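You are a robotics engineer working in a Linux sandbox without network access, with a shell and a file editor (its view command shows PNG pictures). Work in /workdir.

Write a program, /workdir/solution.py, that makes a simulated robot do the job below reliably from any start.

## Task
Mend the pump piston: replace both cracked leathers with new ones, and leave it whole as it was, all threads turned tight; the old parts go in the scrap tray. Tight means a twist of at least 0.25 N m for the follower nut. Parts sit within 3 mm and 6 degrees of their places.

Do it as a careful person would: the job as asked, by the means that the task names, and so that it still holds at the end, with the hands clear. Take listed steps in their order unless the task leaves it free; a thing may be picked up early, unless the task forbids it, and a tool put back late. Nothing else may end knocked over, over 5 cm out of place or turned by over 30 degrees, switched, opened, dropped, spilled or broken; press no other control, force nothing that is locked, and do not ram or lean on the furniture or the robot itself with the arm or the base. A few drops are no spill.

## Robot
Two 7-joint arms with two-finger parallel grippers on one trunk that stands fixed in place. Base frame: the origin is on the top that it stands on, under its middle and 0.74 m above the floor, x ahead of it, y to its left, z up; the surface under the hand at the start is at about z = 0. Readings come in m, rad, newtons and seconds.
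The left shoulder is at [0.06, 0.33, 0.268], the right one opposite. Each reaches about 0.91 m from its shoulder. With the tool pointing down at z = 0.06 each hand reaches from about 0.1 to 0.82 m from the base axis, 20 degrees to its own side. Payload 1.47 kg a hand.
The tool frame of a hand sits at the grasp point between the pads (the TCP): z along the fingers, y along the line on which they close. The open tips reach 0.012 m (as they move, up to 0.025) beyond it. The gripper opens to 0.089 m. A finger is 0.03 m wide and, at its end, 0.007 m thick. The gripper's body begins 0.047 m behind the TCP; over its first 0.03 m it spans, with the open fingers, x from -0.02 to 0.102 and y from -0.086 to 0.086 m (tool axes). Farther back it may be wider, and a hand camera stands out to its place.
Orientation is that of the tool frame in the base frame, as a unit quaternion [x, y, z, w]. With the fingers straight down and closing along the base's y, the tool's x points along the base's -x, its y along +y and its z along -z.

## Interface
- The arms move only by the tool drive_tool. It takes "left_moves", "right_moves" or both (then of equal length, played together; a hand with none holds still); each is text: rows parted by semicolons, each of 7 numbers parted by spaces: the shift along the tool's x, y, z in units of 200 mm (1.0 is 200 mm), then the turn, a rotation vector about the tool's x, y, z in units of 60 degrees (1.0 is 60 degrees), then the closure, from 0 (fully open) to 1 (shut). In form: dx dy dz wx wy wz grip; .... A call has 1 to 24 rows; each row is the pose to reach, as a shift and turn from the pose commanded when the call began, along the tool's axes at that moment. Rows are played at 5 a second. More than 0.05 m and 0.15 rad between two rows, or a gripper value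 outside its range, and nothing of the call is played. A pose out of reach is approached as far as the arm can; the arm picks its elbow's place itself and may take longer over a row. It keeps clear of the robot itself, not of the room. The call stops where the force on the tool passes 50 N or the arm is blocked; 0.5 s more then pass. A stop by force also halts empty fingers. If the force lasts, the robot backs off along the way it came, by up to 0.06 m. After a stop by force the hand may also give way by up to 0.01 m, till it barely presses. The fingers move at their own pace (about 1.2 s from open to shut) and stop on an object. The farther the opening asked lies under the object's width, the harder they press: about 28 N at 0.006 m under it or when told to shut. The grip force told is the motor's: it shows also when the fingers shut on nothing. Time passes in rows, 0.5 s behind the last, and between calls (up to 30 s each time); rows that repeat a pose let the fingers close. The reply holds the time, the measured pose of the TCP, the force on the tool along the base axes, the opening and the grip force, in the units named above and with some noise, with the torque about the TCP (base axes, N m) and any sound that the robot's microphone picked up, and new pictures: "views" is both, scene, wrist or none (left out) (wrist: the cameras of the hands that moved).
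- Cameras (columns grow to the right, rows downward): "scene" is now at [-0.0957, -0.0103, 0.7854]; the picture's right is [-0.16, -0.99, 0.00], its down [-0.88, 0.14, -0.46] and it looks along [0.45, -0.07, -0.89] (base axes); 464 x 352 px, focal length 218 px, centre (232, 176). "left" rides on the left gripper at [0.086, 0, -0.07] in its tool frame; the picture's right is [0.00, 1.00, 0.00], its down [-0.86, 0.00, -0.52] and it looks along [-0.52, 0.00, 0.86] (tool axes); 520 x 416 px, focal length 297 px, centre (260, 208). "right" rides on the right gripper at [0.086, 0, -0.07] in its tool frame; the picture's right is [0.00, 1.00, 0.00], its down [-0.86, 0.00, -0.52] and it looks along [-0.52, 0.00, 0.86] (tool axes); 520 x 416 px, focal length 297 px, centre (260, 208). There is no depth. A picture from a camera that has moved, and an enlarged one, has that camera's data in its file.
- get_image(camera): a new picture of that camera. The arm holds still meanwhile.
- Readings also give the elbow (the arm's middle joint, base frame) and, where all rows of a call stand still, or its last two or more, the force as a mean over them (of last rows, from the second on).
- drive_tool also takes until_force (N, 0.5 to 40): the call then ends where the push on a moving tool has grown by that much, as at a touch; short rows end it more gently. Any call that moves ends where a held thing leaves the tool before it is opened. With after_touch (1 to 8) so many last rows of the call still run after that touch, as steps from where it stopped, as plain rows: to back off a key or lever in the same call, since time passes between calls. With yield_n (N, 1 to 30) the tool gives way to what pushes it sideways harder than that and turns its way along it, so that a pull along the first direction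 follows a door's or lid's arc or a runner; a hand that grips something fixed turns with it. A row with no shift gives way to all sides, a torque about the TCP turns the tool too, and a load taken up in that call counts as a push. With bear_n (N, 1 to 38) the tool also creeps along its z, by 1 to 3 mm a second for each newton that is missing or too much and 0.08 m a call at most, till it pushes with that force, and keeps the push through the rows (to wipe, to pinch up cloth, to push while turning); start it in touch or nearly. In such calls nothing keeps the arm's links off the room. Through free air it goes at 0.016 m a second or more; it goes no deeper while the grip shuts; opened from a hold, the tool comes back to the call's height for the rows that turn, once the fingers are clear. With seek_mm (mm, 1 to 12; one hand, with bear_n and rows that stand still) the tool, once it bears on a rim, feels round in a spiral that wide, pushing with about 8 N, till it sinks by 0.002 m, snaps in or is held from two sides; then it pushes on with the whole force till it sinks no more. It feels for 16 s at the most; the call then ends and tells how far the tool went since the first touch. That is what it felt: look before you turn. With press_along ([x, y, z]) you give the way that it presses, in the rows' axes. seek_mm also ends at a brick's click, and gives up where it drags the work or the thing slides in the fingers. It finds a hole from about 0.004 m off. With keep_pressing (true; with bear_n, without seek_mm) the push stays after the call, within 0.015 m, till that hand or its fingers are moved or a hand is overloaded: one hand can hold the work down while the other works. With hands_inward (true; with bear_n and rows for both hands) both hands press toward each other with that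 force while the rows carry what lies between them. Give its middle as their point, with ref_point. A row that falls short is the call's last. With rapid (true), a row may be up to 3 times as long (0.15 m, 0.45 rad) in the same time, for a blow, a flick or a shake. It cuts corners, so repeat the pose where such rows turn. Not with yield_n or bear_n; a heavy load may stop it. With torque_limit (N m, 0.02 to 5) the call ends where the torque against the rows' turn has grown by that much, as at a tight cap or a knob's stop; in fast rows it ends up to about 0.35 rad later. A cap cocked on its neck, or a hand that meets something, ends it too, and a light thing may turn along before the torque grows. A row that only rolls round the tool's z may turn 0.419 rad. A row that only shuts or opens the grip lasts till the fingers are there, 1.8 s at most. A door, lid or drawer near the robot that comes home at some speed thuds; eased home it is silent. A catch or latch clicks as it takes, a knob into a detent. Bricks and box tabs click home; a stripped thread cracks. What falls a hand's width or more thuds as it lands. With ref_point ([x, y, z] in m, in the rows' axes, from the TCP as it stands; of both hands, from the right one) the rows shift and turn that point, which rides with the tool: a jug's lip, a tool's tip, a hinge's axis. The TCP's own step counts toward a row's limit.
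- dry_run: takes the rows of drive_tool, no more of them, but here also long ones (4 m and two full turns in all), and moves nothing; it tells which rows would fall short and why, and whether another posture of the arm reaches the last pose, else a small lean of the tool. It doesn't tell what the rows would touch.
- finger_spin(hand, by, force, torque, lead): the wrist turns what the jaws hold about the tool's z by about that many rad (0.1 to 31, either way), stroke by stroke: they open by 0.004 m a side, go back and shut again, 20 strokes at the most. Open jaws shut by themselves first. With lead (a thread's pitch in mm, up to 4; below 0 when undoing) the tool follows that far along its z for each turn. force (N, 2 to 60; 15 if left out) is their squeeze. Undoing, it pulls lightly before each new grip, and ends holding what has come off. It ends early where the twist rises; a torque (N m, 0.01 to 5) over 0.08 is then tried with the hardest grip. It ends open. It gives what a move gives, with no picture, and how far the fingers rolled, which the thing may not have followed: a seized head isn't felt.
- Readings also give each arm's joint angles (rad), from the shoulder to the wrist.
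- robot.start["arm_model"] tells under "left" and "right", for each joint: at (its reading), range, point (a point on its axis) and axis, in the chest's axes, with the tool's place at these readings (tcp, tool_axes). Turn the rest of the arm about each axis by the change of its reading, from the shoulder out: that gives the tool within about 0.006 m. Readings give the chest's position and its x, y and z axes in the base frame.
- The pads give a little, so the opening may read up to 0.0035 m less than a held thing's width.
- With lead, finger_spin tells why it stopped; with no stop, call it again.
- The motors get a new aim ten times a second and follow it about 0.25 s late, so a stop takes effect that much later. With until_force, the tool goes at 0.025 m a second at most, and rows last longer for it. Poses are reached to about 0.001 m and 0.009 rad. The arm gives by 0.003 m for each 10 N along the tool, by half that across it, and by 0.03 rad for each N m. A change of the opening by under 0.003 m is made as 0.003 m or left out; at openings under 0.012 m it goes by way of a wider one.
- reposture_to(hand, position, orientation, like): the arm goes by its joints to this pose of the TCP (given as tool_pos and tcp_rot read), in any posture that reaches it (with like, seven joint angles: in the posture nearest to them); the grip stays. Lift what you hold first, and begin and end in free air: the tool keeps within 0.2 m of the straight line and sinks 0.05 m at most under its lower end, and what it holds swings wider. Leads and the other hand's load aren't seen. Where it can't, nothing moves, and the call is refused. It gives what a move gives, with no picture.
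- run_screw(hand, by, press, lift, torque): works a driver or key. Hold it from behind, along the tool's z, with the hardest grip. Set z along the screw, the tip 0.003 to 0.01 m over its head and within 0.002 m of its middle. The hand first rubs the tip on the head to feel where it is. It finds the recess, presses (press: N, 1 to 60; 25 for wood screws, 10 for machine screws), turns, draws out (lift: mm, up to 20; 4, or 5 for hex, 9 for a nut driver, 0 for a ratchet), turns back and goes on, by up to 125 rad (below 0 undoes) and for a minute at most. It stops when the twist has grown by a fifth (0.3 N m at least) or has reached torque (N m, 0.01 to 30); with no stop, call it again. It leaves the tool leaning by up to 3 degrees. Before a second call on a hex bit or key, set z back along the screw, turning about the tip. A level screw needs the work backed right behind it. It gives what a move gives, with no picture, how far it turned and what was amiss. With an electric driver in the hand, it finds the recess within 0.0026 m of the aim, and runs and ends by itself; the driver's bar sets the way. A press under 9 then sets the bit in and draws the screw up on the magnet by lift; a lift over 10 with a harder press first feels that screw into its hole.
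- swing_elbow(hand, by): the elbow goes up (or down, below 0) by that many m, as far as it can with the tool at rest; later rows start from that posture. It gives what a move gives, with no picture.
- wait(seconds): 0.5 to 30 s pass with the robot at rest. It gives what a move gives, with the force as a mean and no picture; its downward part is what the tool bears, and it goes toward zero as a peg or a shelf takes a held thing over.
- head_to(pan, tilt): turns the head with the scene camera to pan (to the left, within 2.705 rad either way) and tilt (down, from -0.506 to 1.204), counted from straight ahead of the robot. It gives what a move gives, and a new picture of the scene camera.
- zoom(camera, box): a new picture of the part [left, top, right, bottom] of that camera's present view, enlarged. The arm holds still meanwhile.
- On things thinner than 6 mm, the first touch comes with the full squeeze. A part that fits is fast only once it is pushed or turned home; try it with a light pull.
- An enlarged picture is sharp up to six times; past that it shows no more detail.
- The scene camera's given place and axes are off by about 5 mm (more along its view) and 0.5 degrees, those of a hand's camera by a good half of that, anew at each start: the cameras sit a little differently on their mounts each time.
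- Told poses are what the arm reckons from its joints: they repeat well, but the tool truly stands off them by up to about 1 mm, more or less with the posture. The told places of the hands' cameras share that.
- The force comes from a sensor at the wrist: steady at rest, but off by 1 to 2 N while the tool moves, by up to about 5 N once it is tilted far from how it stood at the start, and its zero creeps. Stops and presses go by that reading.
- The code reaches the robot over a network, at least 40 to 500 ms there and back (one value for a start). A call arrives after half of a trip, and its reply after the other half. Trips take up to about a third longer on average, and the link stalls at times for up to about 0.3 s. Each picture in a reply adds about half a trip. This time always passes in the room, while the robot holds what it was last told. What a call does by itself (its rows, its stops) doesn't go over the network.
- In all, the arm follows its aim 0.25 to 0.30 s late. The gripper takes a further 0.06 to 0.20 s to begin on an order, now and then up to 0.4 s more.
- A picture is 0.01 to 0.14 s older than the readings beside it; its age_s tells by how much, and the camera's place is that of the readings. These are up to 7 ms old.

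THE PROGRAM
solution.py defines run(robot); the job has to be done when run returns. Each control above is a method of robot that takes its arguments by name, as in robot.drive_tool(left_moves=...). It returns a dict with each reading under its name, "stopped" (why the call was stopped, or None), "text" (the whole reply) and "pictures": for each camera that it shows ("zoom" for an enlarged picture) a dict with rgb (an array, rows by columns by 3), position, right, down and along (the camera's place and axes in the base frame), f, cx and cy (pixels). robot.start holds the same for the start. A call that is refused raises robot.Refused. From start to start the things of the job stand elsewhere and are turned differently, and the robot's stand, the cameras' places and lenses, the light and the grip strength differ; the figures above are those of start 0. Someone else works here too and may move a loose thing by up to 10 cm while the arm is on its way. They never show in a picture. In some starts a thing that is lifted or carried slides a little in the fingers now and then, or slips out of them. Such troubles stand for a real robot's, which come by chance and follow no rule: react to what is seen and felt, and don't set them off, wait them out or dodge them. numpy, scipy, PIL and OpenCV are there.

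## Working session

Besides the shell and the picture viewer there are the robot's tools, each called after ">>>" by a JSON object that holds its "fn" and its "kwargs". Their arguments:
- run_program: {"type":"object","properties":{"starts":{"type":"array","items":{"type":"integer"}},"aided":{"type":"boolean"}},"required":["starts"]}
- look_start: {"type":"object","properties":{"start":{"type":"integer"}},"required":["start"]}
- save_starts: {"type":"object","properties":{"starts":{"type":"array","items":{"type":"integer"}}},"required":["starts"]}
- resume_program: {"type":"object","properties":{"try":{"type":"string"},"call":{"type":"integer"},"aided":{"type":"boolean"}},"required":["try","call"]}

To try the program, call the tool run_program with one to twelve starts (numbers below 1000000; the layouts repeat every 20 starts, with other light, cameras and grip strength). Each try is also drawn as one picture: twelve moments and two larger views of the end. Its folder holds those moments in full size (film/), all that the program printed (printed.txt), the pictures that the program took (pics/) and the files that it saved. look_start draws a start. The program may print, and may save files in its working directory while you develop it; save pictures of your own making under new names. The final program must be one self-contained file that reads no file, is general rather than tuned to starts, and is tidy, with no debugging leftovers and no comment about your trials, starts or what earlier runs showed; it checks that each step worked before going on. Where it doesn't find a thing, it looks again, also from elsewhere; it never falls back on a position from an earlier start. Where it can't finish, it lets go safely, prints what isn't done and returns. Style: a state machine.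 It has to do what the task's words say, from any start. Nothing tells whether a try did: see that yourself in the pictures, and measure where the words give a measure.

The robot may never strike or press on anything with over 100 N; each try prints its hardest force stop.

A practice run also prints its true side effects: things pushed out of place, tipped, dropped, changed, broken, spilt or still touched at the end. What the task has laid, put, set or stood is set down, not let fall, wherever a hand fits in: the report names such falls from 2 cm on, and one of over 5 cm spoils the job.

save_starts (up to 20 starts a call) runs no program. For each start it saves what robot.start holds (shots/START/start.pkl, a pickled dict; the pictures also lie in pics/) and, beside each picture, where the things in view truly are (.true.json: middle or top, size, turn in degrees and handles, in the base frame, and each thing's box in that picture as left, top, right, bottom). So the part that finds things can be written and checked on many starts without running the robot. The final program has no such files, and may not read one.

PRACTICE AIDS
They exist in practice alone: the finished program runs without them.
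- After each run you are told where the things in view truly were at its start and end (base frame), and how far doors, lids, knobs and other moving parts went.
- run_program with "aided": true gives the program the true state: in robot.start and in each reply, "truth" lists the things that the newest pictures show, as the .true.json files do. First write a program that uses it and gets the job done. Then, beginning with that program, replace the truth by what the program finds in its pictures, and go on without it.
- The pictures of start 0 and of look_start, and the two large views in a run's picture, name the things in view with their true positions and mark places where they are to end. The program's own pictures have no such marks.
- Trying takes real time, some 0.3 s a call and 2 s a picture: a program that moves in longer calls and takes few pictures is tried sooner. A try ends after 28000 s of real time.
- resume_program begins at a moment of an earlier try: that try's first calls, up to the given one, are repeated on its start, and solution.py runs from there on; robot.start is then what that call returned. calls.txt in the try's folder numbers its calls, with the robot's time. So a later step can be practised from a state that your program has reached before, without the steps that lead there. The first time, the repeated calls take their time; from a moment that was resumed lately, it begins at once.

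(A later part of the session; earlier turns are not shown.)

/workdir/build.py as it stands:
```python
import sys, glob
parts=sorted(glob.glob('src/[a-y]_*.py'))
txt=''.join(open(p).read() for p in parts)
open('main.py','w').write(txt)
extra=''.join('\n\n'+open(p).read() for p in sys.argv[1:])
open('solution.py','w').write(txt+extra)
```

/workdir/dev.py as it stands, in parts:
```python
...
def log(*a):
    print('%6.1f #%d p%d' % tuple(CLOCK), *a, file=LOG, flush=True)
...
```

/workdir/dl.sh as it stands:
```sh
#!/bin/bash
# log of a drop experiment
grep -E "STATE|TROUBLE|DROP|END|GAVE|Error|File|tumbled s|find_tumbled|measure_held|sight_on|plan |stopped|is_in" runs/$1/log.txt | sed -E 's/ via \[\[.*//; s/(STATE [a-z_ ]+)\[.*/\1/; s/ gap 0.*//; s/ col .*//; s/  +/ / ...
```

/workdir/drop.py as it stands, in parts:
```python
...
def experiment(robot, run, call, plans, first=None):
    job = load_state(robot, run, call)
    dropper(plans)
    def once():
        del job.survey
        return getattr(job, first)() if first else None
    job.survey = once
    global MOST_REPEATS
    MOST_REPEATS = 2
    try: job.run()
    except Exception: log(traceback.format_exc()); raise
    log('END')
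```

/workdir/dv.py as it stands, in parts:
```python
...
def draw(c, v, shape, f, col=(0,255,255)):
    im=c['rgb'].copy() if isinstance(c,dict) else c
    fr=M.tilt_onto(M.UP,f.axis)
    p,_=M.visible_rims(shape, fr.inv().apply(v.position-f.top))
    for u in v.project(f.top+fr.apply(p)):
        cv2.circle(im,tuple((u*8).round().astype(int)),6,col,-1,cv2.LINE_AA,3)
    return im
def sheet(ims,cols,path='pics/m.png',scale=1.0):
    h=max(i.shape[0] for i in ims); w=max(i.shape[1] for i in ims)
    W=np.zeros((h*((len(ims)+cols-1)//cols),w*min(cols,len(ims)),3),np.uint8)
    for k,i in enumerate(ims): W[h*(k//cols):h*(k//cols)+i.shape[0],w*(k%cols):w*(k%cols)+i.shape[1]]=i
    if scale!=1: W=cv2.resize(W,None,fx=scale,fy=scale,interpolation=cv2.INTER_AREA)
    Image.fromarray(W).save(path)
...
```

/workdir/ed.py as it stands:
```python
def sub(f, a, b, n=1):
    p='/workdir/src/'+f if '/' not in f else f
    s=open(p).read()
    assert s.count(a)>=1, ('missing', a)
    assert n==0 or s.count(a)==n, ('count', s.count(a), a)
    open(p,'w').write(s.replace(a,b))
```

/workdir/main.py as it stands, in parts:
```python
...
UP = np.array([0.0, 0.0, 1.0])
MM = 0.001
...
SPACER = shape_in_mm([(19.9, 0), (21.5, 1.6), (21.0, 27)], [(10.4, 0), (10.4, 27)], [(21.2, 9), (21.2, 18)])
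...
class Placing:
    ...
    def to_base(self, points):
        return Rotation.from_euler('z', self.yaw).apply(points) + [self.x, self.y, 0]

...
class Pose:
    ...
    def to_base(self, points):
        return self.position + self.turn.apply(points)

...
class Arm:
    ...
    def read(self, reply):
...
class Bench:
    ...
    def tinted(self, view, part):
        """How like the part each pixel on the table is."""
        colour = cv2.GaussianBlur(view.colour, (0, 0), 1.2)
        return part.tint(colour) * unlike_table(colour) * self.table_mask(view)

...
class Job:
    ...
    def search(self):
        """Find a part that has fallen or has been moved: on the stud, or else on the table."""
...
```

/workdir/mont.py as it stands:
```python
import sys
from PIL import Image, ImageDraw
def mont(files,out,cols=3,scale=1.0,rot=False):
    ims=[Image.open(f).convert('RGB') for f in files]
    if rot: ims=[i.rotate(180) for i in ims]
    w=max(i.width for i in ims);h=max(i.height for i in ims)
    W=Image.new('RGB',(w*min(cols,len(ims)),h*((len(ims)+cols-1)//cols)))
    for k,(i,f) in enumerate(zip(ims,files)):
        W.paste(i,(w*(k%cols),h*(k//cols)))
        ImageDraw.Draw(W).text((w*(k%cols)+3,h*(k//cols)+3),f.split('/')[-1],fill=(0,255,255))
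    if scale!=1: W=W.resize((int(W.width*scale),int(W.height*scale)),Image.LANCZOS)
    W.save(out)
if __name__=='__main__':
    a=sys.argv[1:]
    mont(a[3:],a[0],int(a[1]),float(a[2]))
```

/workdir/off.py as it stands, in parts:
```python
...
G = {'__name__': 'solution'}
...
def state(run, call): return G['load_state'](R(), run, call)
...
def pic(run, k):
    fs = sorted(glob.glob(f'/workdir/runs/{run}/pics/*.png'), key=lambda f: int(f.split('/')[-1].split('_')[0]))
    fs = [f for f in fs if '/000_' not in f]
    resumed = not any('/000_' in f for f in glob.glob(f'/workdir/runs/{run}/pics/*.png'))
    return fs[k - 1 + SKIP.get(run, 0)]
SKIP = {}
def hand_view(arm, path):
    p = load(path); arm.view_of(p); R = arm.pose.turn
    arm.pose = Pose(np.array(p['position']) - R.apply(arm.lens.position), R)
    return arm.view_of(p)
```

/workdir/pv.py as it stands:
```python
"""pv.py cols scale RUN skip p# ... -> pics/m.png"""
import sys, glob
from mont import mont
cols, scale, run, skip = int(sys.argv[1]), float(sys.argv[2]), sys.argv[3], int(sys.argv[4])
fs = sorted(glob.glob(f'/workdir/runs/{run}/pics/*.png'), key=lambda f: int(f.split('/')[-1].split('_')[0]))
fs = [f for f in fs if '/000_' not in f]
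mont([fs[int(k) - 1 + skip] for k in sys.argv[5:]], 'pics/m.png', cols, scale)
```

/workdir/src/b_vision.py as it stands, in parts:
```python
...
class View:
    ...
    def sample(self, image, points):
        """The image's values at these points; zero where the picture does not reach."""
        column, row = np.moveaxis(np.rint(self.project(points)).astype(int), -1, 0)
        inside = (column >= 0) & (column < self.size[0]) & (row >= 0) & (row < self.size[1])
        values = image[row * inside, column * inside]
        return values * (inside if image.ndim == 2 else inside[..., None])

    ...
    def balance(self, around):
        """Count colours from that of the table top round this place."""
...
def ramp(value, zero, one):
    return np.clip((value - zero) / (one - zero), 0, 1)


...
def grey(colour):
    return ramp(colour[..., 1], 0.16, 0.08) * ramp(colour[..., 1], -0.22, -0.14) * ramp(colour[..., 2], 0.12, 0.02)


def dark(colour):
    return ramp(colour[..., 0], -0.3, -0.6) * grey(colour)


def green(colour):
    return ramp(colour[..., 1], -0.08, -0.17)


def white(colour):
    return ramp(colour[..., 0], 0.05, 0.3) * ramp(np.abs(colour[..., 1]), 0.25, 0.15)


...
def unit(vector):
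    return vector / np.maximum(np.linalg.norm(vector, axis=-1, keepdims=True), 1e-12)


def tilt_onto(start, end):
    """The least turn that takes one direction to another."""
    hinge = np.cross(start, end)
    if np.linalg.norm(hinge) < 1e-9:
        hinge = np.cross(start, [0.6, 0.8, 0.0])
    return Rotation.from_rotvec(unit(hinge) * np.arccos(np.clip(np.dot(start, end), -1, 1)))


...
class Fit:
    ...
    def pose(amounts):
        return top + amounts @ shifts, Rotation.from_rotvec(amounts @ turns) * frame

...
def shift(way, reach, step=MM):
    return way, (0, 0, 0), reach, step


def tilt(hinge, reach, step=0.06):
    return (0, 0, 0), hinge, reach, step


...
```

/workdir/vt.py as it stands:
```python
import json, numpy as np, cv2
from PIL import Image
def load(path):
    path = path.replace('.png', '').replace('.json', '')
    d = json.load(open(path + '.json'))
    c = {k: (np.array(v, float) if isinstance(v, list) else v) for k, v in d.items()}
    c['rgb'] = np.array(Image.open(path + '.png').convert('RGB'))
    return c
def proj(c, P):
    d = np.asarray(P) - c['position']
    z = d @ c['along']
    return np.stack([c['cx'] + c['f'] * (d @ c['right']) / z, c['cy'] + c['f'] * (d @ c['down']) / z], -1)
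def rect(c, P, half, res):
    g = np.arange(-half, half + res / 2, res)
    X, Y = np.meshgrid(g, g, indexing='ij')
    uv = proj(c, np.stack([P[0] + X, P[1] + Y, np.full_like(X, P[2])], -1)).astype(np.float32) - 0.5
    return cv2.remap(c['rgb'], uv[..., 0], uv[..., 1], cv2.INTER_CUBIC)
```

View /workdir/pics/m.png

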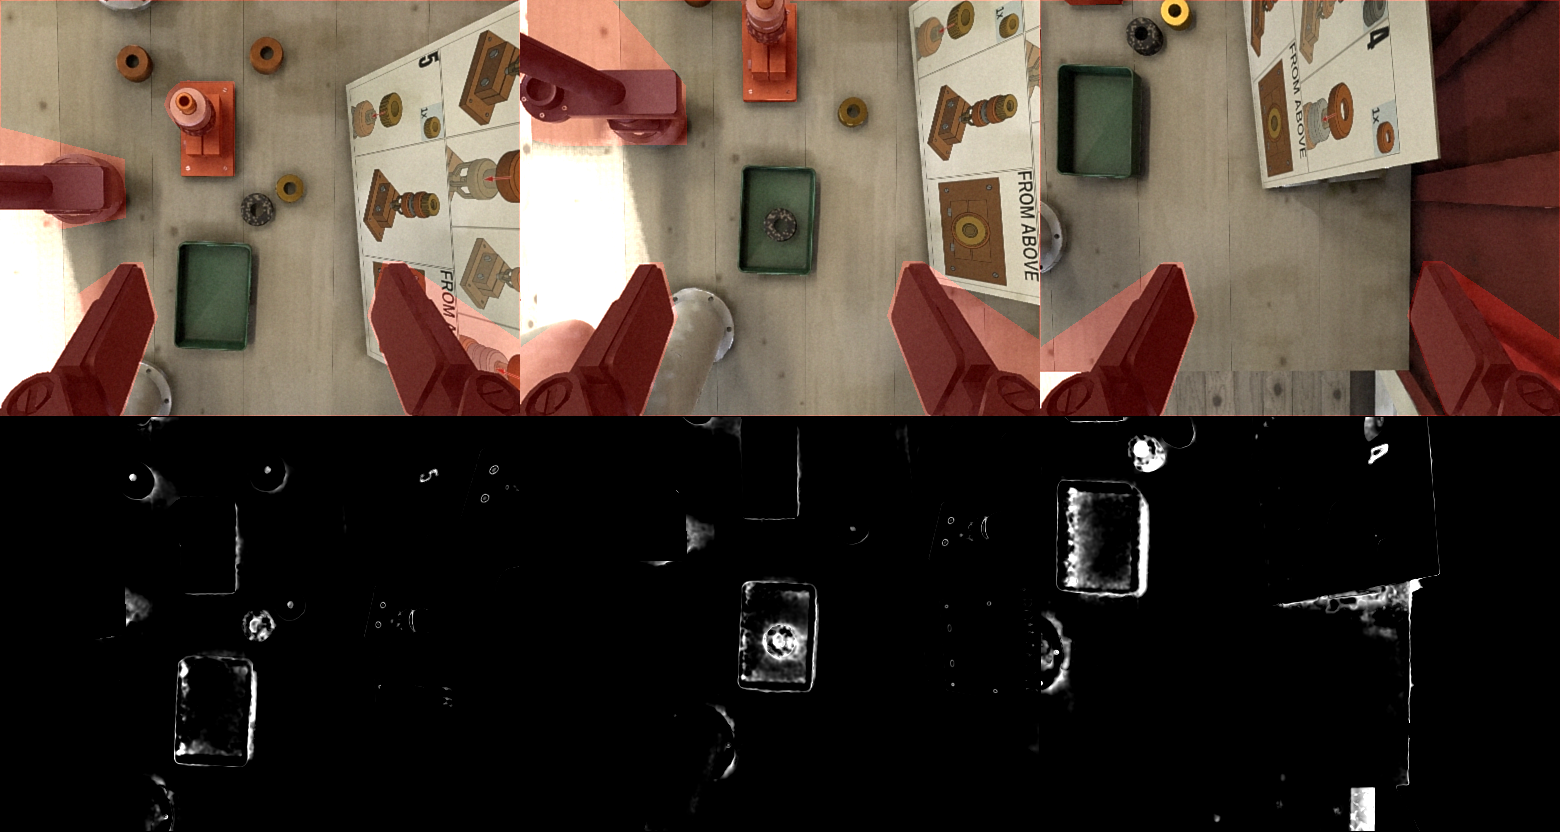

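```bash
cd /workdir && python3 - <<'E'
import glob,re,numpy as np
cols=[]
for f in glob.glob('runs/02[1-6]*/log.txt')+['runs/031_start17/log.txt']:
    st=''
    for l in open(f):
        if 'STATE' in l: st=l
        m=re.search(r'(?:fit|tumbled) s([\d.]+).*col \[(.*?)\]',l)
        if m and 'cracked' in st and float(m.group(1))>0.5 and ('STATE scrap' in st or 'fetch' in st): cols.append(np.array(m.group(2).split(),float))
c=np.array(cols); print(len(c)); print(np.percentile(c,[0,5,50,95,100],axis=0))
E
cat > t16.py <<'E'
from off import *
import glob
# colour of tray floor and of leathers in the tray, from the scrap states' last look
for run in sorted(glob.glob('runs/02[46]*')):
    run=run[5:]
    L=open(f'runs/{run}/log.txt').read().split('\n')
    for i,l in enumerate(L):
        if 'is_in_tray' in l:
            k=int(l.split()[2][1:]); call=int(l.split()[1][1:])
            try: job=state(run,call)
            except Exception as e: continue
            if not job.bench.scrapped or 'scene' in pic(run,k) or 'zoom' in pic(run,k): continue
            part=job.bench.scrapped[-1]
            arm=job.holder; v=hand_view(arm,pic(run,k)); v.balance(arm.pose.position)
            a=np.linspace(0,6.28,60); ring=lambda r,z: np.array([part.top[0]+r*np.cos(a),part.top[1]+r*np.sin(a),z+0*a]).T
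            c=v.sample(cv2.GaussianBlur(v.colour,(0,0),1.2),ring(0.017,part.top[2]))
            fl=v.sample(cv2.GaussianBlur(v.colour,(0,0),1.2),job.bench.tray.to_base([(x,y,0.004) for x in np.linspace(-.06,.06,9) for y in (-.04,.04)]))
            print(run,k,'leather',np.percentile(c[:,1],[10,50,90]).round(2),np.median(c,0).round(2),'floor',np.percentile(fl[:,1],[10,50,90]).round(2),np.median(fl,0).round(2))
E
python3 t16.py 2>&1 | tail -30
```

```text
41
[[-1.23 -0.02 -0.09]
 [-1.19 -0.01 -0.07]
 [-0.8   0.   -0.05]
 [-0.55  0.02 -0.03]
 [-0.3   0.03  0.01]]
026_start16 18 leather [-0.02 -0.    0.01] [-0.7  -0.   -0.04] floor [-0.31 -0.28 -0.25] [-0.67 -0.28  0.07]
026_start16 26 leather [-0.02 -0.01  0.01] [-0.66 -0.01 -0.04] floor [-0.27 -0.24 -0.19] [-0.48 -0.24  0.02]
026_start17 18 leather [-0.03 -0.01  0.01] [-0.65 -0.01 -0.05] floor [-0.29 -0.26 -0.23] [-0.7  -0.26  0.05]
026_start17 26 leather [-0.02  0.    0.02] [-0.71  0.   -0.02] floor [-0.24 -0.22 -0.17] [-0.8  -0.22  0.13]
026_start18 16 leather [-0.    0.01  0.02] [-0.74  0.01 -0.03] floor [-0.28 -0.26 -0.24] [-0.84 -0.26  0.07]
026_start18 24 leather [-0.03 -0.01  0.01] [-0.6  -0.01 -0.03] floor [-0.29 -0.27 -0.22] [-0.51 -0.27  0.05]
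026_start6 20 leather [-0.01  0.    0.03] [-0.79  0.   -0.04] floor [-0.29 -0.26 -0.23] [-0.69 -0.26  0.07]
026_start6 29 leather [-0.    0.01  0.03] [-0.82  0.01 -0.06] floor [-0.26 -0.24 -0.17] [-0.61 -0.24  0.05]
```

```bash
cd /workdir && python3 - <<'E'
from ed import sub
sub('b_vision.py','''def dark(colour):
    return ramp(colour[..., 0], -0.3, -0.6) * grey(colour)


def green(colour):
    return ramp(colour[..., 1], -0.08, -0.17)
''','''def green(colour):
    return ramp(colour[..., 1], -0.08, -0.17)


def dark(colour):
    return ramp(colour[..., 0], -0.3, -0.6) * grey(colour) * (1 - green(colour))
''')
E
cat > x1.py <<'E'
def run(robot):
    experiment(robot, '026_start17', 59, {
      ('lay_aside', 'follower nut'): [('plate', 0.0, 0.02, 0.21, 0)],
      ('scrap', 'upper cracked leather'): [('tray', 0.0, 0.0, 0.2, 0.0)],
      ('scrap', 'lower cracked leather'): [('tray', 0.0, 0.055, 0.2, 0.0)],
      ('thread_on', 'spacer'): [('plate', 0.12, 0.12, 0.045, 1.3)]})
E
python3 build.py dev.py drop.py x1.py; sed -i 's/MOST_REPEATS = 2/MOST_REPEATS = 3/' drop.py; python3 build.py dev.py drop.py x1.py
```

```text
(no output)
```

>>> {"fn": "resume_program", "kwargs": {"try": "026_start17", "call": 59}}

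```text
start 17: the program ran to its end; ended at 991 s after 484 calls; force stops 0; side effects: none; picture: runs/032_start17/film.png
truly, at the start (base frame, m): new leather middle [0.072, 0.189, 0.008], turned 151.0 degrees; new leather middle [0.27, 0.202, 0.008], turned 142.0 degrees; follower nut middle [0.18, 0.09, 0.143], turned -90.0 degrees; cracked leather middle [0.18, 0.09, 0.096], turned -90.0 degrees; cracked leather middle [0.18, 0.09, 0.127], turned -90.0 degrees; scrap tray top [0.19, -0.16, 0.004], turned -93.0 degrees; leaflet middle [0.506, -0.041, 0.133], turned -85.0 degrees
truly, at the end (base frame, m): 
lay_aside: dropped on purpose 0 follower nut
scrap: dropped on purpose 0 upper cracked leather
scrap: dropped on purpose 0 lower cracked leather
thread_on: stopped in row 7 (right hand): the held thing left the tool
thread_on: dropped on purpose 0 spacer
The piston is mended and the nut is tight.
```

```bash
cd /workdir && ./dl.sh 032_start17 | grep -v "tumbled s"
```

```text
#59 p0 DROP follower nut plate 0.0 0.02 0.21 0 [0.2003 0.09 0.21 ]
#63 p0 STATE recover follower nut 
#65 p0 STATE search 
#69 p1 sight_on_piston False [0.2002 0.0897 0.016 ]
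#75 p3 find_tumbled True at [0.3773 0.0694 0.014 ] [0.3783 0.0694 0.0083] axis [0.01 0. 1. ] 
#75 p3 STATE pull_off 
#88 p4 measure_held [0.2366 0.1143 9.1054] tilt 0.8 base [0.1809 0.0909 0.2106]
#88 p4 DROP upper cracked leather tray 0.0 0.0 0.2 0.0 [ 0.196 -0.168 0.2 ]
#93 p4 STATE recover upper cracked leather 
#96 p4 STATE search upper cracked leather 
#102 p6 find_tumbled True at [ 0.2121 -0.1722 0.014 ] [ 0.2068 -0.1684 0.0175] axis [-0.22 0.05 0.97] 
#102 p6 STATE fetch upper cracked leather 
#103 p6 plan right yaw -180 lean 0.2
#107 p8 find_tumbled True at [ 0.2068 -0.1684 0.0175] [ 0.2046 -0.1664 0.0123] axis [ 0.01 -0. 1. ] 
#111 p10 find_tumbled True at [ 0.2046 -0.1664 0.0123] [ 0.2058 -0.1672 0.0123] axis [ 0.01 -0. 1. ] 
#115 p11 measure_held [ 0.019 0.0642 12.7327] tilt 11.9 base [ 0.2055 -0.1671 0.0603]
#115 p11 STATE scrap upper cracked leather 
#116 p11 plan right yaw -90 lean 0.0
#120 p12 plan right yaw -90 lean 0.0
#124 p14 measure_held [ 0.0804 0.0813 12.7212] tilt 11.6 base [ 0.192 -0.1236 0.0653]
#126 p14 drive_tool stopped in row 6 (right hand): TOUCH
#129 p15 is_in_tray True 0.15
#129 p15 STATE pull_off 
#141 p16 measure_held [1.3372 0.0252 2.0106] tilt 0.2 base [0.1799 0.0913 0.2175]
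#141 p16 STATE lay_aside spacer 
#142 p16 plan right yaw -90 lean 0.0
#146 p18 measure_held [1.1812 0.0711 1.8993] tilt -1.1 base [0.2924 0.0246 0.0723]
#148 p18 drive_tool stopped in row 6 (right hand): TOUCH
#151 p19 STATE pull_off 
#162 p20 measure_held [-0.4218 0.0718 8.6062] tilt 0.2 base [0.18 0.0902 0.2117]
#162 p20 DROP lower cracked leather tray 0.0 0.055 0.2 0.0 [ 0.1351 -0.1561 0.2 ]
#167 p20 STATE recover lower cracked leather 
#170 p20 STATE search lower cracked leather 
#176 p22 find_tumbled True at [ 0.0692 -0.1584 0.014 ] [ 0.0718 -0.1591 0.0083] axis [0.01 0.01 1. ] UPTURNED
#176 p22 STATE fetch lower cracked leather 
#217 p22 plan right yaw -150 lean -0.2
#221 p24 find_tumbled True at [ 0.0718 -0.1591 0.0083] [ 0.0741 -0.1568 0.0179] axis [0.34 0.24 0.91] 
#222 p24 plan right yaw -150 lean -0.35
#226 p26 find_tumbled True at [ 0.0741 -0.1568 0.0179] [ 0.073 -0.1564 0.01 ] axis [0.06 0.07 1. ] UPTURNED
#233 p26 plan right yaw -150 lean -0.2
#237 p28 find_tumbled True at [ 0.073 -0.1564 0.01 ] [ 0.0714 -0.1576 0.0083] axis [0.01 0.01 1. ] UPTURNED
#241 p30 find_tumbled True at [ 0.0714 -0.1576 0.0083] [ 0.0724 -0.1575 0.0082] axis [0.01 0. 1. ] UPTURNED
#247 p31 measure_held [-0.7569 0.0565 12.177 ] tilt -10.9 base [ 0.0728 -0.1588 0.0551]
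#247 p31 STATE scrap lower cracked leather 
#248 p31 plan right yaw -90 lean 0.0
#253 p33 measure_held [-0.6516 0.0821 12.0454] tilt -10.9 base [ 0.1879 -0.196 0.0654]
#255 p33 drive_tool stopped in row 6 (right hand): TOUCH
#258 p34 is_in_tray True 0.17
#258 p34 STATE fetch lower new leather 
#259 p34 plan right yaw -90 lean 0.0
#264 p35 plan right yaw -90 lean 0.0
#274 p39 measure_held [-0.1351 0.0528 10.2503] tilt 0.2 base [0.2701 0.2011 0.0555]
#274 p39 STATE thread_on lower new leather 
#276 p39 drive_tool heard: thud | stopped in row 7 (right hand): the held thing left the tool
#276 p39 TROUBLE stopped in row 7 (right hand): the held thing left the tool ['thread_on', 'travel', 'follow', 'move']
#276 p39 STATE recover lower new leather 
#278 p39 STATE search lower new leather 
#284 p41 find_tumbled True at [0.2723 0.1856 0.014 ] [0.272 0.1836 0.0082] axis [0.01 0. 1. ] UPTURNED
#284 p41 STATE fetch lower new leather 
#285 p41 plan right yaw -105 lean 0.0
#289 p43 find_tumbled True at [0.272 0.1836 0.0082] [0.272 0.185 0.0083] axis [0. 0.01 1. ] UPTURNED
#293 p45 find_tumbled True at [0.272 0.185 0.0083] [0.2723 0.1856 0.0082] axis [0. 0.01 1. ] UPTURNED
#301 p46 measure_held [ 0.326 0.061 10.8711] tilt 0.2 base [0.2731 0.1853 0.0552]
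#301 p46 STATE turn_over lower new leather 
#306 p47 measure_held [ 0.5214 0.0948 10.6018] tilt 0.1 base [ 0.2989 -0.0094 0.4202]
#325 p48 measure_held [-2.0036 2.1495 5.8236] tilt 0.0 base [0.2973 0.0676 0.4135]
#325 p48 STATE lay_aside lower new leather 
#326 p48 plan left yaw -90 lean 0.0
#331 p50 measure_held [-1.9559 2.146 5.7842] tilt -0.1 base [0.294 0.2029 0.0606]
#333 p50 drive_tool stopped in row 5 (left hand): TOUCH
#336 p51 STATE fetch lower new leather 
#343 p51 plan right yaw -90 lean 0.0
#353 p55 measure_held [-0.0049 0.0494 10.368 ] tilt 0.1 base [0.2927 0.2059 0.0557]
#353 p55 STATE thread_on lower new leather 
#358 p56 measure_held [-0.0812 0.0814 10.315 ] tilt 0.2 base [0.1796 0.09 0.1753]
#361 p57 measure_held [-0.0695 0.0775 10.3928] tilt 0.1 base [0.1807 0.0896 0.1043]
#364 p58 sight_on_piston True [0.1803 0.09 0.103 ]
#364 p58 STATE fetch spacer 
#368 p58 plan right yaw -90 lean 0.0
#379 p62 measure_held [0.1634 0.0825 2.3843] tilt -0.6 base [0.2927 0.0249 0.0669]
#379 p62 DROP spacer plate 0.12 0.12 0.045 1.3 [ 0.3003 -0.03 0.045 ]
#385 p62 STATE recover spacer 
#389 p62 STATE search spacer 
#397 p64 find_tumbled True at [ 0.2972 -0.0871 0.014 ] [ 0.2962 -0.0859 0.0136] axis [-0. 0. 1.] 
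#397 p64 STATE fetch spacer 
#398 p64 plan right yaw -150 lean 0.0
#402 p66 find_tumbled True at [ 0.2962 -0.0859 0.0136] [ 0.2955 -0.0843 0.0135] axis [-0. -0. 1.] 
#406 p68 find_tumbled True at [ 0.2955 -0.0843 0.0135] [ 0.2967 -0.0839 0.0136] axis [-0. -0. 1.] 
#411 p69 measure_held [0.0958 0.0293 3.362 ] tilt -0.5 base [ 0.2959 -0.0838 0.0668]
#411 p69 STATE thread_on spacer 
#416 p70 measure_held [0.3471 0.0236 3.418 ] tilt 0.4 base [0.1798 0.0901 0.1859]
#420 p71 measure_held [-0.0713 0.0677 3.7885] tilt -1.7 base [0.1803 0.0902 0.1312]
#423 p72 sight_on_piston True [0.1803 0.09 0.1297]
#423 p72 STATE fetch upper new leather 
#432 p72 plan right yaw -150 lean 0.0
#472 p73 plan right yaw 150 lean 0.0
#483 p77 measure_held [-0.3213 0.0569 9.687 ] tilt 0.3 base [0.0713 0.189 0.0551]
#483 p77 STATE thread_on upper new leather 
#488 p78 measure_held [-0.3072 0.063 9.619 ] tilt 0.2 base [0.1805 0.0897 0.1754]
#495 p79 measure_held [-0.2696 0.0788 9.6134] tilt 0.1 base [0.1809 0.09 0.1353]
#498 p80 sight_on_piston True [0.1803 0.09 0.134 ]
#498 p80 STATE fetch follower nut 
#499 p80 plan right yaw 0 lean 0.0
#504 p82 find_tumbled True at [0.3783 0.0694 0.0083] [0.3789 0.0714 0.008 ] axis [ 0. -0. 1.] 
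#508 p84 find_tumbled True at [0.3789 0.0714 0.008 ] [0.3779 0.0714 0.008 ] axis [-0. 0. 1.] 
#512 p85 measure_held [ 0.651 0.0566 12.0991] tilt 0.0 base [0.3777 0.0713 0.0552]
#512 p85 STATE thread_on follower nut 
#517 p86 measure_held [ 1.0099 0.059 11.7321] tilt -0.0 base [0.1803 0.0917 0.1762]
#521 p87 measure_held [ 1.0361 0.0553 11.8812] tilt 0.1 base [0.18 0.0905 0.1573]
#522 p87 STATE tighten 
#530 p88 sight_on_piston True [0.1803 0.09 0.1528]
#535 p88 finger_spin fingers rolled: 6.58 | strokes: 5 | stopped: the twist at the wrist rose to the torque asked for
#536 p89 sight_on_piston True [0.1803 0.09 0.1508]
#536 p89 STATE inspect 
#543 p91 is_in_tray True 0.18
#543 p91 is_in_tray True 0.13
#543 p91 END
```

View /workdir/runs/032_start17/film.png

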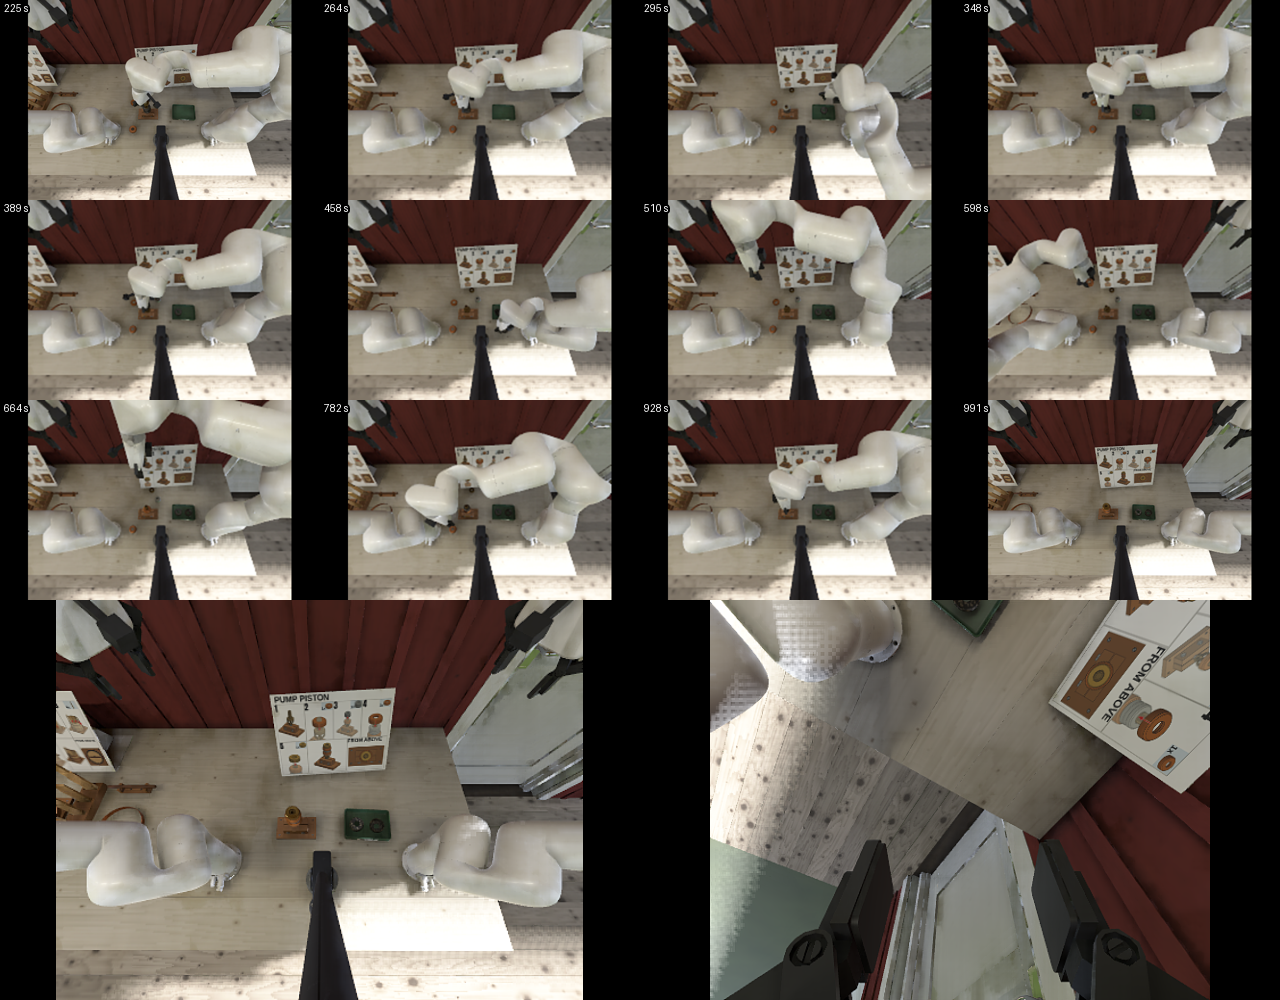

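```bash
cd /workdir && ls runs/032_start17 | grep -v state_; ls runs/032_start17/film; tail -5 runs/032_start17/calls.txt | cut -c1-200; cat runs/032_start17/printed.txt; ls runs/032_start17/pics | tail -5; ls runs/026_start17/pics | tail -5;  ls runs/026_start17/film
```

```text
calls.txt
film
film.png
log.txt
pics
printed.txt
solution.py
00_225s.png
01_264s.png
02_295s.png
03_348s.png
04_389s.png
05_458s.png
06_510s.png
07_598s.png
08_664s.png
09_782s.png
10_928s.png
11_991s.png
539 983.5 s drive_tool
540 987.1 s drive_tool
541 988.7 s reposture_to
542 990.0 s head_to
543 990.3 s zoom
lay_aside: dropped on purpose 0 follower nut
scrap: dropped on purpose 0 upper cracked leather
scrap: dropped on purpose 0 lower cracked leather
thread_on: stopped in row 7 (right hand): the held thing left the tool
thread_on: dropped on purpose 0 spacer
The piston is mended and the nut is tight.
577_zoom.png
584_scene.json
584_scene.png
585_zoom.json
585_zoom.png
428_zoom.png
434_scene.json
434_scene.png
435_zoom.json
435_zoom.png
00_0s.png
01_17s.png
02_41s.png
03_59s.png
04_153s.png
05_249s.png
06_310s.png
07_366s.png
08_451s.png
09_532s.png
10_720s.png
11_799s.png
```

```bash
cd /workdir && python3 - <<'E'
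from PIL import Image
a=Image.open('runs/026_start17/film.png').crop((0,600,1280,1000)); b=Image.open('runs/032_start17/pics/585_zoom.png').convert('RGB'); c=Image.open('runs/032_start17/pics/577_zoom.png').convert('RGB')
im=Image.new('RGB',(1280,820)); im.paste(a,(0,0)); im.paste(b,(0,404)); im.paste(c,(640,404)); im.save('pics/m.png')
E
```

```text
(no output)
```

View /workdir/pics/m.png

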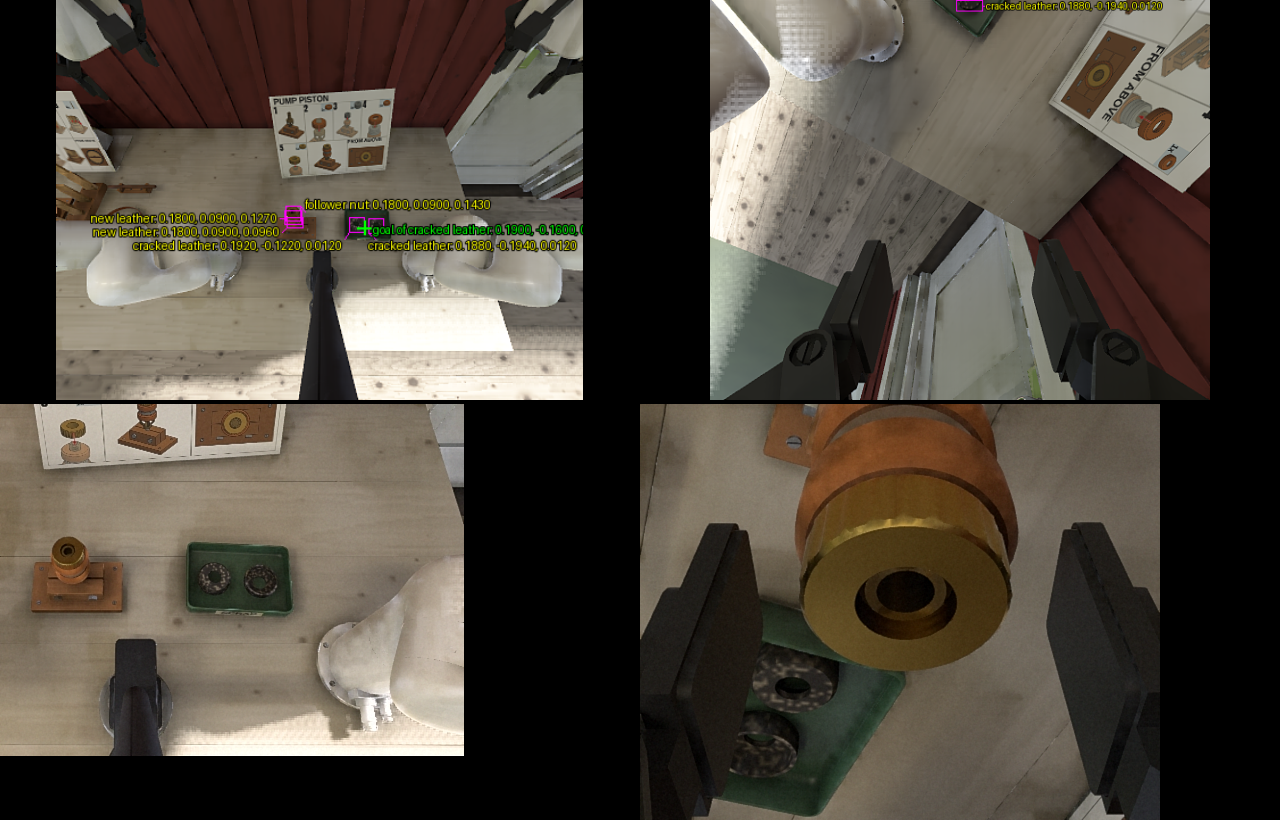

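```bash
cd /workdir && for r in runs/02[6-9]* runs/03*; do echo $r $(tail -1 $r/calls.txt) $(ls $r/pics/*.png | wc -l); done; python3 - <<'E'
from PIL import Image
import numpy as np, glob
for f in sorted(glob.glob('runs/0[23]*/film.png')):
    a=np.array(Image.open(f).convert('RGB'))[600:].astype(int)
    print(f.split('/')[1], int(((a[...,0]>240)&(a[...,1]<30)&(a[...,2]>240)).sum()), end='; ')
E
```

```text
runs/026_start16 339 662.2 s zoom 65
runs/026_start17 400 798.6 s zoom 83
runs/026_start18 254 593.5 s zoom 58
runs/026_start6 408 724.6 s zoom 81
runs/027_start18 428 728.6 s reposture_to 11
runs/028_start17 743 1023.5 s reposture_to 82
runs/029_start17 603 1023.7 s dry_run 123
runs/030_start17 530 825.8 s reposture_to 118
runs/031_start17 156 399.6 s reposture_to 15
runs/032_start17 543 990.3 s zoom 92
021_start17 96; 021_start26 58; 021_start34 62; 021_start37 85; 022_start17 726; 023_start36 98; 023_start38 71; 023_start57 136; 023_start77 100; 024_start41 75; 024_start42 67; 024_start43 69; 024_start44 115; 024_start45 71; 024_start49 96; 024_start56 68; 024_start97 83; 025_start41 195; 026_start16 88; 026_start17 83; 026_start18 182; 026_start6 46; 027_start18 53; 028_start17 66; 029_start17 117; 030_start17 120; 031_start17 80; 032_start17 0; 
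```

```bash
cd /workdir && for r in 028_start17 029_start17; do tail -4 runs/$r/log.txt | cut -c1-200; tail -3 runs/$r/calls.txt; tail -3 runs/$r/printed.txt | cut -c1-200; done
```

```text
1023.5 #743 p81    plan None
1023.5 #743 p81   TROUBLE no hand reaches the lower new leather ['fetch']
1023.5 #743 p81 GAVE UP
1023.5 #743 p81 END
741 1020.3 s reposture_to
742 1021.3 s drive_tool
743 1023.5 s reposture_to
search: the lower new leather is not found
fetch: the lower new leather is not where it was
fetch: no hand reaches the lower new leather
1018.9 #603 p122    plan None
1018.9 #603 p122   TROUBLE no hand reaches the spacer ['fetch']
1018.9 #603 p122 GAVE UP
1018.9 #603 p122 END
601 1023.2 s dry_run
602 1023.5 s dry_run
603 1023.7 s dry_run
thread_on: dropped on purpose
thread_on: dropped on purpose
fetch: no hand reaches the spacer
```

```bash
cd /workdir && cat > x1.py <<'E'
def run(robot):
    experiment(robot, '026_start17', 194, {
      ('thread_on', 'spacer'): [('plate', 0.15, 0.10, 0.04, 1.57), ('plate', 0.15, 0.10, 0.06, 1.65), ('plate', 0.15, 0.10, 0.05, 1.45)]})
E
python3 build.py dev.py drop.py x1.py; grep -n "lay_aside\|sight_loose\|find_level" runs/026_start17/log.txt | head -8 | cut -c1-160
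```

```text
5:  17.1 #8 p2    find_level lower new leather True [0.2803 0.1933 0.016 ]
6:  17.1 #8 p2    find_level upper new leather True [0.0812 0.1808 0.016 ]
29: 224.6 #59 p10 STATE lay_aside follower nut [ 0.7 -0.1  0.5  2.2  0.1  1.1 -2.8]
35: 241.8 #69 p13    find_level follower nut True [0.307  0.0558 0.016 ]
51: 295.5 #107 p19 STATE lay_aside spacer [ 0.6 -0.1  0.6  2.2  0.1  1.1 -0.3]
57: 310.4 #117 p22    find_level spacer True [ 0.3355 -0.0648  0.027 ]
76: 363.1 #152 p27    find_level lower new leather True [0.2697 0.2006 0.016 ]
79: 366.0 #156 p28    find_level lower new leather True [0.2703 0.2005 0.016 ]
```

>>> {"fn": "resume_program", "kwargs": {"try": "026_start17", "call": 194}}

```text
start 17: the program ran to its end; ended at 718 s after 353 calls; force stops 0; side effects: none; picture: runs/033_start17/film.png
truly, at the start (base frame, m): new leather middle [0.072, 0.189, 0.008], turned 151.0 degrees; new leather middle [0.27, 0.202, 0.008], turned 142.0 degrees; follower nut middle [0.18, 0.09, 0.143], turned -90.0 degrees; cracked leather middle [0.18, 0.09, 0.096], turned -90.0 degrees; cracked leather middle [0.18, 0.09, 0.127], turned -90.0 degrees; scrap tray top [0.19, -0.16, 0.004], turned -93.0 degrees; leaflet middle [0.506, -0.041, 0.133], turned -85.0 degrees
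truly, at the end (base frame, m): spacer ring middle [0.331, -0.016, 0.022], turned -153.0 degrees; new leather middle [0.072, 0.189, 0.008], turned 151.0 degrees; new leather middle [0.18, 0.09, 0.096], turned 141.0 degrees; follower nut middle [0.307, 0.056, 0.008], turned 45.0 degrees; cracked leather middle [0.188, -0.194, 0.012], turned -67.0 degrees; cracked leather middle [0.192, -0.122, 0.012], turned -88.0 degrees; scrap tray top [0.19, -0.16, 0.004], turned -93.0 degrees
thread_on: stopped in row 5 (right hand): the held thing left the tool
thread_on: dropped on purpose 1 spacer
fetch: stopped in row 14 (left hand): the force on the tool changed by as much as was asked
fetch: stopped in row 14 (left hand): the force on the tool changed by as much as was asked
fetch: stopped in row 14 (left hand): the force on the tool changed by as much as was asked
Not done: the spacer is not on the piston; the upper new leather is not on the piston; the follower nut is not on the piston; the nut is not turned tight.
```

```bash
cd /workdir && ./dl.sh 033_start17; grep -E "plan |find_tumbled" runs/033_start17/log.txt | tail -5 | cut -c1-260
```

```text
#194 p0 DROP spacer plate 0.15 0.1 0.04 1.57 [ 0.2803 -0.06 0.04 ]
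#196 p0 drive_tool stopped in row 5 (right hand): the held thing left the tool
#196 p0 STATE recover spacer 
#199 p0 STATE search spacer 
#205 p2 tumbled s0.85 [ 0.393 -0.0709 0.0168] [-0.07 0.05 1. ] 
#205 p2 find_tumbled True at [ 0.3923 -0.0736 0.014 ] [ 0.3925 -0.0702 0.0153] axis [-0.07 0.05 1. ] 
#205 p2 STATE fetch spacer 
#206 p2 plan right yaw -180 lean 0.35
#210 p4 tumbled s0.98 [ 0.3907 -0.0679 0.0266] [-0.01 0. 1. ] 
#210 p4 find_tumbled True at [ 0.3925 -0.0702 0.0153] [ 0.3909 -0.0679 0.0138] axis [-0.01 0. 1. ] 
#214 p6 tumbled s0.88 [ 0.3916 -0.0677 0.0271] [-0.01 -0. 1. ] 
#214 p6 find_tumbled True at [ 0.3909 -0.0679 0.0138] [ 0.3917 -0.0676 0.0136] axis [-0.01 -0. 1. ] 
#222 p7 measure_held [2.4857 0.0687 8.725 ] tilt 20.2 base [ 0.392 -0.068 0.0664]
#222 p7 STATE lay_aside spacer 
#223 p7 plan right yaw -90 lean 0.0
#228 p9 measure_held [2.4388 0.079 8.6435] tilt 19.2 base [0.2936 0.2026 0.0714]
#230 p9 drive_tool stopped in row 7 (right hand): TOUCH
#233 p10 STATE fetch spacer 
#234 p10 plan right yaw -90 lean 0.0
#246 p14 measure_held [0.0418 0.0707 3.5536] tilt -0.9 base [0.2926 0.205 0.067 ]
#246 p14 DROP spacer plate 0.15 0.1 0.06 1.65 [ 0.2803 -0.06 0.06 ]
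#252 p14 STATE recover spacer 
#256 p14 STATE search spacer 
#264 p16 tumbled s0.47 [ 0.3243 -0.0172 0.0175] [-0.75 0.13 0.64] 
#264 p16 find_tumbled False at [ 0.327 -0.0178 0.014 ] 
#265 p17 tumbled s0.50 [ 0.1214 -0.332 -0.0014] [ 0.92 0.1 -0.38] 
#265 p17 find_tumbled False at [ 0.1035 -0.3478 0.014 ] 
#266 p18 tumbled s0.30 [0.0983 0.1712 0.0213] [-0.94 -0.13 0.32] 
#266 p18 find_tumbled False at [0.123 0.1697 0.014 ] 
#267 p19 tumbled s0.35 [0.0555 0.0073 0.0142] [-0.86 -0.33 0.4 ] 
#267 p19 find_tumbled False at [0.081 0.0002 0.014 ] 
#268 p20 tumbled s0.38 [0.053 0.0095 0.0096] [-0.83 -0.39 0.39] 
#268 p20 find_tumbled False at [0.0825 0.0362 0.014 ] 
#269 p21 tumbled s0.43 [0.5671 0.2482 0.0097] [-0.46 0.86 0.21] 
#269 p21 find_tumbled False at [0.585 0.2477 0.014 ] 
#274 p23 tumbled s0.18 [0.2338 0.2048 0.0227] [-0.92 0. -0.4 ] 
#274 p23 find_tumbled False at [0.2747 0.1896 0.014 ] 
#275 p24 tumbled s0.57 [0.8576 0.2224 0.0253] [0.62 0.06 0.78] 
#275 p24 find_tumbled True at [0.8687 0.2106 0.014 ] [0.8381 0.219 0.0236] axis [0.62 0.06 0.78] 
#275 p24 STATE fetch spacer
#321 p24 plan None
#361 p24 plan left yaw -180 lean 0.5
#362 p24 drive_tool stopped in row 14 (left hand): TOUCH
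#362 p24 TROUBLE stopped in row 14 (left hand): the force on the tool changed by as much as was asked ['fetch', 'hover_over', 'follow', 'move']
#362 p24 STATE recover spacer 
#363 p24 STATE fetch spacer 
#412 p24 plan None
#452 p24 plan left yaw -180 lean 0.5
#453 p24 drive_tool stopped in row 14 (left hand): TOUCH
#453 p24 TROUBLE stopped in row 14 (left hand): the force on the tool changed by as much as was asked ['fetch', 'hover_over', 'follow', 'move']
#453 p24 STATE recover spacer 
#454 p24 STATE fetch spacer 
#503 p24 plan None
#543 p24 plan left yaw -180 lean 0.5
#544 p24 drive_tool stopped in row 14 (left hand): TOUCH
#544 p24 TROUBLE stopped in row 14 (left hand): the force on the tool changed by as much as was asked ['fetch', 'hover_over', 'follow', 'move']
#547 p24 END
 574.6 #361 p24    plan left yaw -180 lean 0.5 via [[0.25, 0.32, 0.55], [0.84, 0.22, 0.22], [0.84, 0.22, 0.116]]
 611.9 #412 p24    plan None
 629.9 #452 p24    plan left yaw -180 lean 0.5 via [[0.25, 0.32, 0.55], [0.84, 0.22, 0.22], [0.84, 0.22, 0.116]]
 667.1 #503 p24    plan None
 685.0 #543 p24    plan left yaw -180 lean 0.5 via [[0.25, 0.32, 0.55], [0.84, 0.22, 0.22], [0.84, 0.22, 0.116]]
```

```bash
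cd /workdir && python3 pv.py 3 0.8 033_start17 1 15 16 17 22 24 4
```

```text
(no output)
```

View /workdir/pics/m.png

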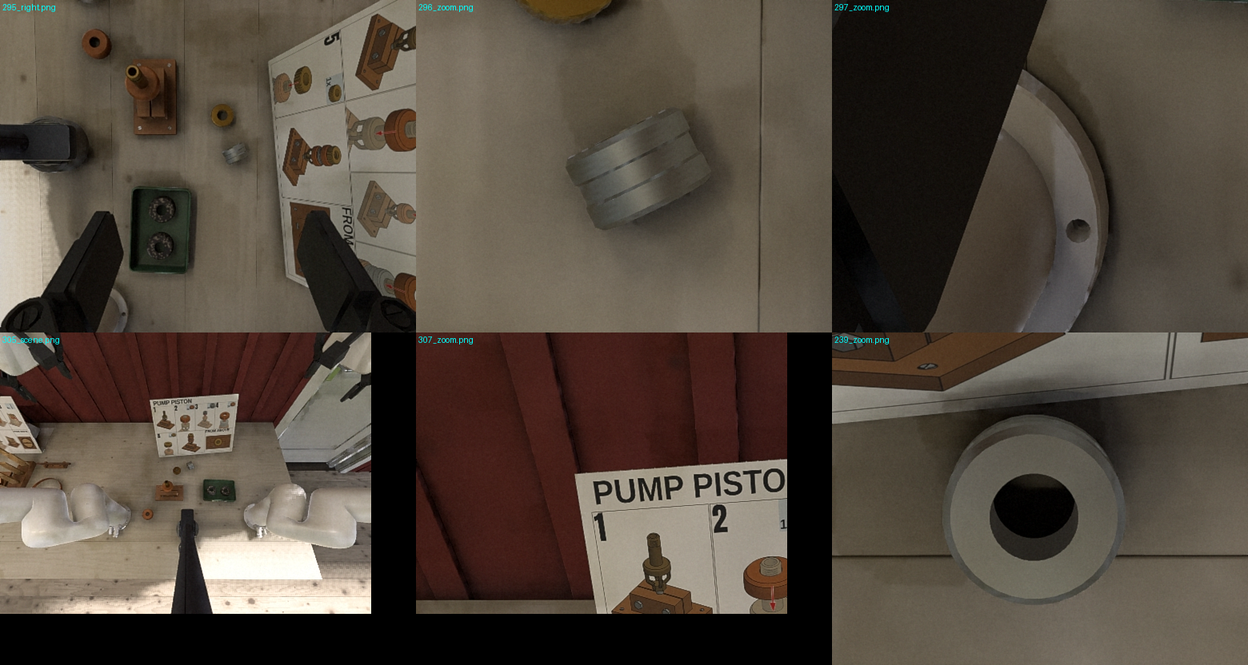

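```bash
cd /workdir && cat dv.py; cat > t17.py <<'E'
from off import *
import dv, cv2
run='033_start17'; SKIP[run]=1
job=state(run,256); b=job.bench; arm=job.arm; arm.gap=0.0889; part=b.spacer
v0=hand_view(arm,pic(run,15)); v0.balance(arm.pose.position)
p=load(pic(run,16)); v=hand_view(arm,pic(run,16)); v.colour-=v0.table
t=b.tinted(v,part); place=np.array([0.327,-0.0178,0.014])
f=G['_tumbled'](v,part.shapes,place,t); print(f.support,f.top,f.axis, v.position)
ims=[dv.draw(p,v,f.shape,f),np.dstack([t*255]*3).astype(np.uint8)]
a=np.radians(-153+90); 
for a in (np.radians(-63),np.radians(117)):
    ax=np.array([np.cos(a),np.sin(a),0]); top=np.array([0.331,-0.016,0.0215])+0.0135*ax
    hinges = tilt_onto(UP, ax).as_matrix().T[:2]
    g=G['_fit'](v,SPACER,top,ax,[*(shift(w,2*MM) for w in v.axes[:2]),shift(unit(top-v.position),0.008,0.004),*(tilt(h,0.06) for h in hinges)])
    print(g.support,g.top,g.axis); ims.append(dv.draw(p,v,SPACER,g))
dv.sheet(ims,2,scale=1.2)
E
python3 t17.py
```

```text
import json, glob, numpy as np, cv2
from PIL import Image
from vt import load
import main as M
np.set_printoptions(precision=4,suppress=True,linewidth=200)
def draw(c, v, shape, f, col=(0,255,255)):
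    im=c['rgb'].copy() if isinstance(c,dict) else c
    fr=M.tilt_onto(M.UP,f.axis)
    p,_=M.visible_rims(shape, fr.inv().apply(v.position-f.top))
    for u in v.project(f.top+fr.apply(p)):
        cv2.circle(im,tuple((u*8).round().astype(int)),6,col,-1,cv2.LINE_AA,3)
    return im
def sheet(ims,cols,path='pics/m.png',scale=1.0):
    h=max(i.shape[0] for i in ims); w=max(i.shape[1] for i in ims)
    W=np.zeros((h*((len(ims)+cols-1)//cols),w*min(cols,len(ims)),3),np.uint8)
    for k,i in enumerate(ims): W[h*(k//cols):h*(k//cols)+i.shape[0],w*(k%cols):w*(k%cols)+i.shape[1]]=i
    if scale!=1: W=cv2.resize(W,None,fx=scale,fy=scale,interpolation=cv2.INTER_AREA)
    Image.fromarray(W).save(path)
def label(im,t):
    cv2.putText(im,t,(4,16),cv2.FONT_HERSHEY_SIMPLEX,0.5,(0,0,0),3); cv2.putText(im,t,(4,16),cv2.FONT_HERSHEY_SIMPLEX,0.5,(255,255,0),1); return im
0.5046223 [ 0.3221 -0.0173  0.0303] [-0.7331  0.1131  0.6706] [ 0.2763 -0.0188  0.4646]
0.3851704124599672 [ 0.3381 -0.0304  0.022 ] [ 0.4371 -0.8963  0.0743]
0.45931287591584913 [ 0.3238 -0.0063  0.0231] [-0.4468  0.8938 -0.038 ]
```

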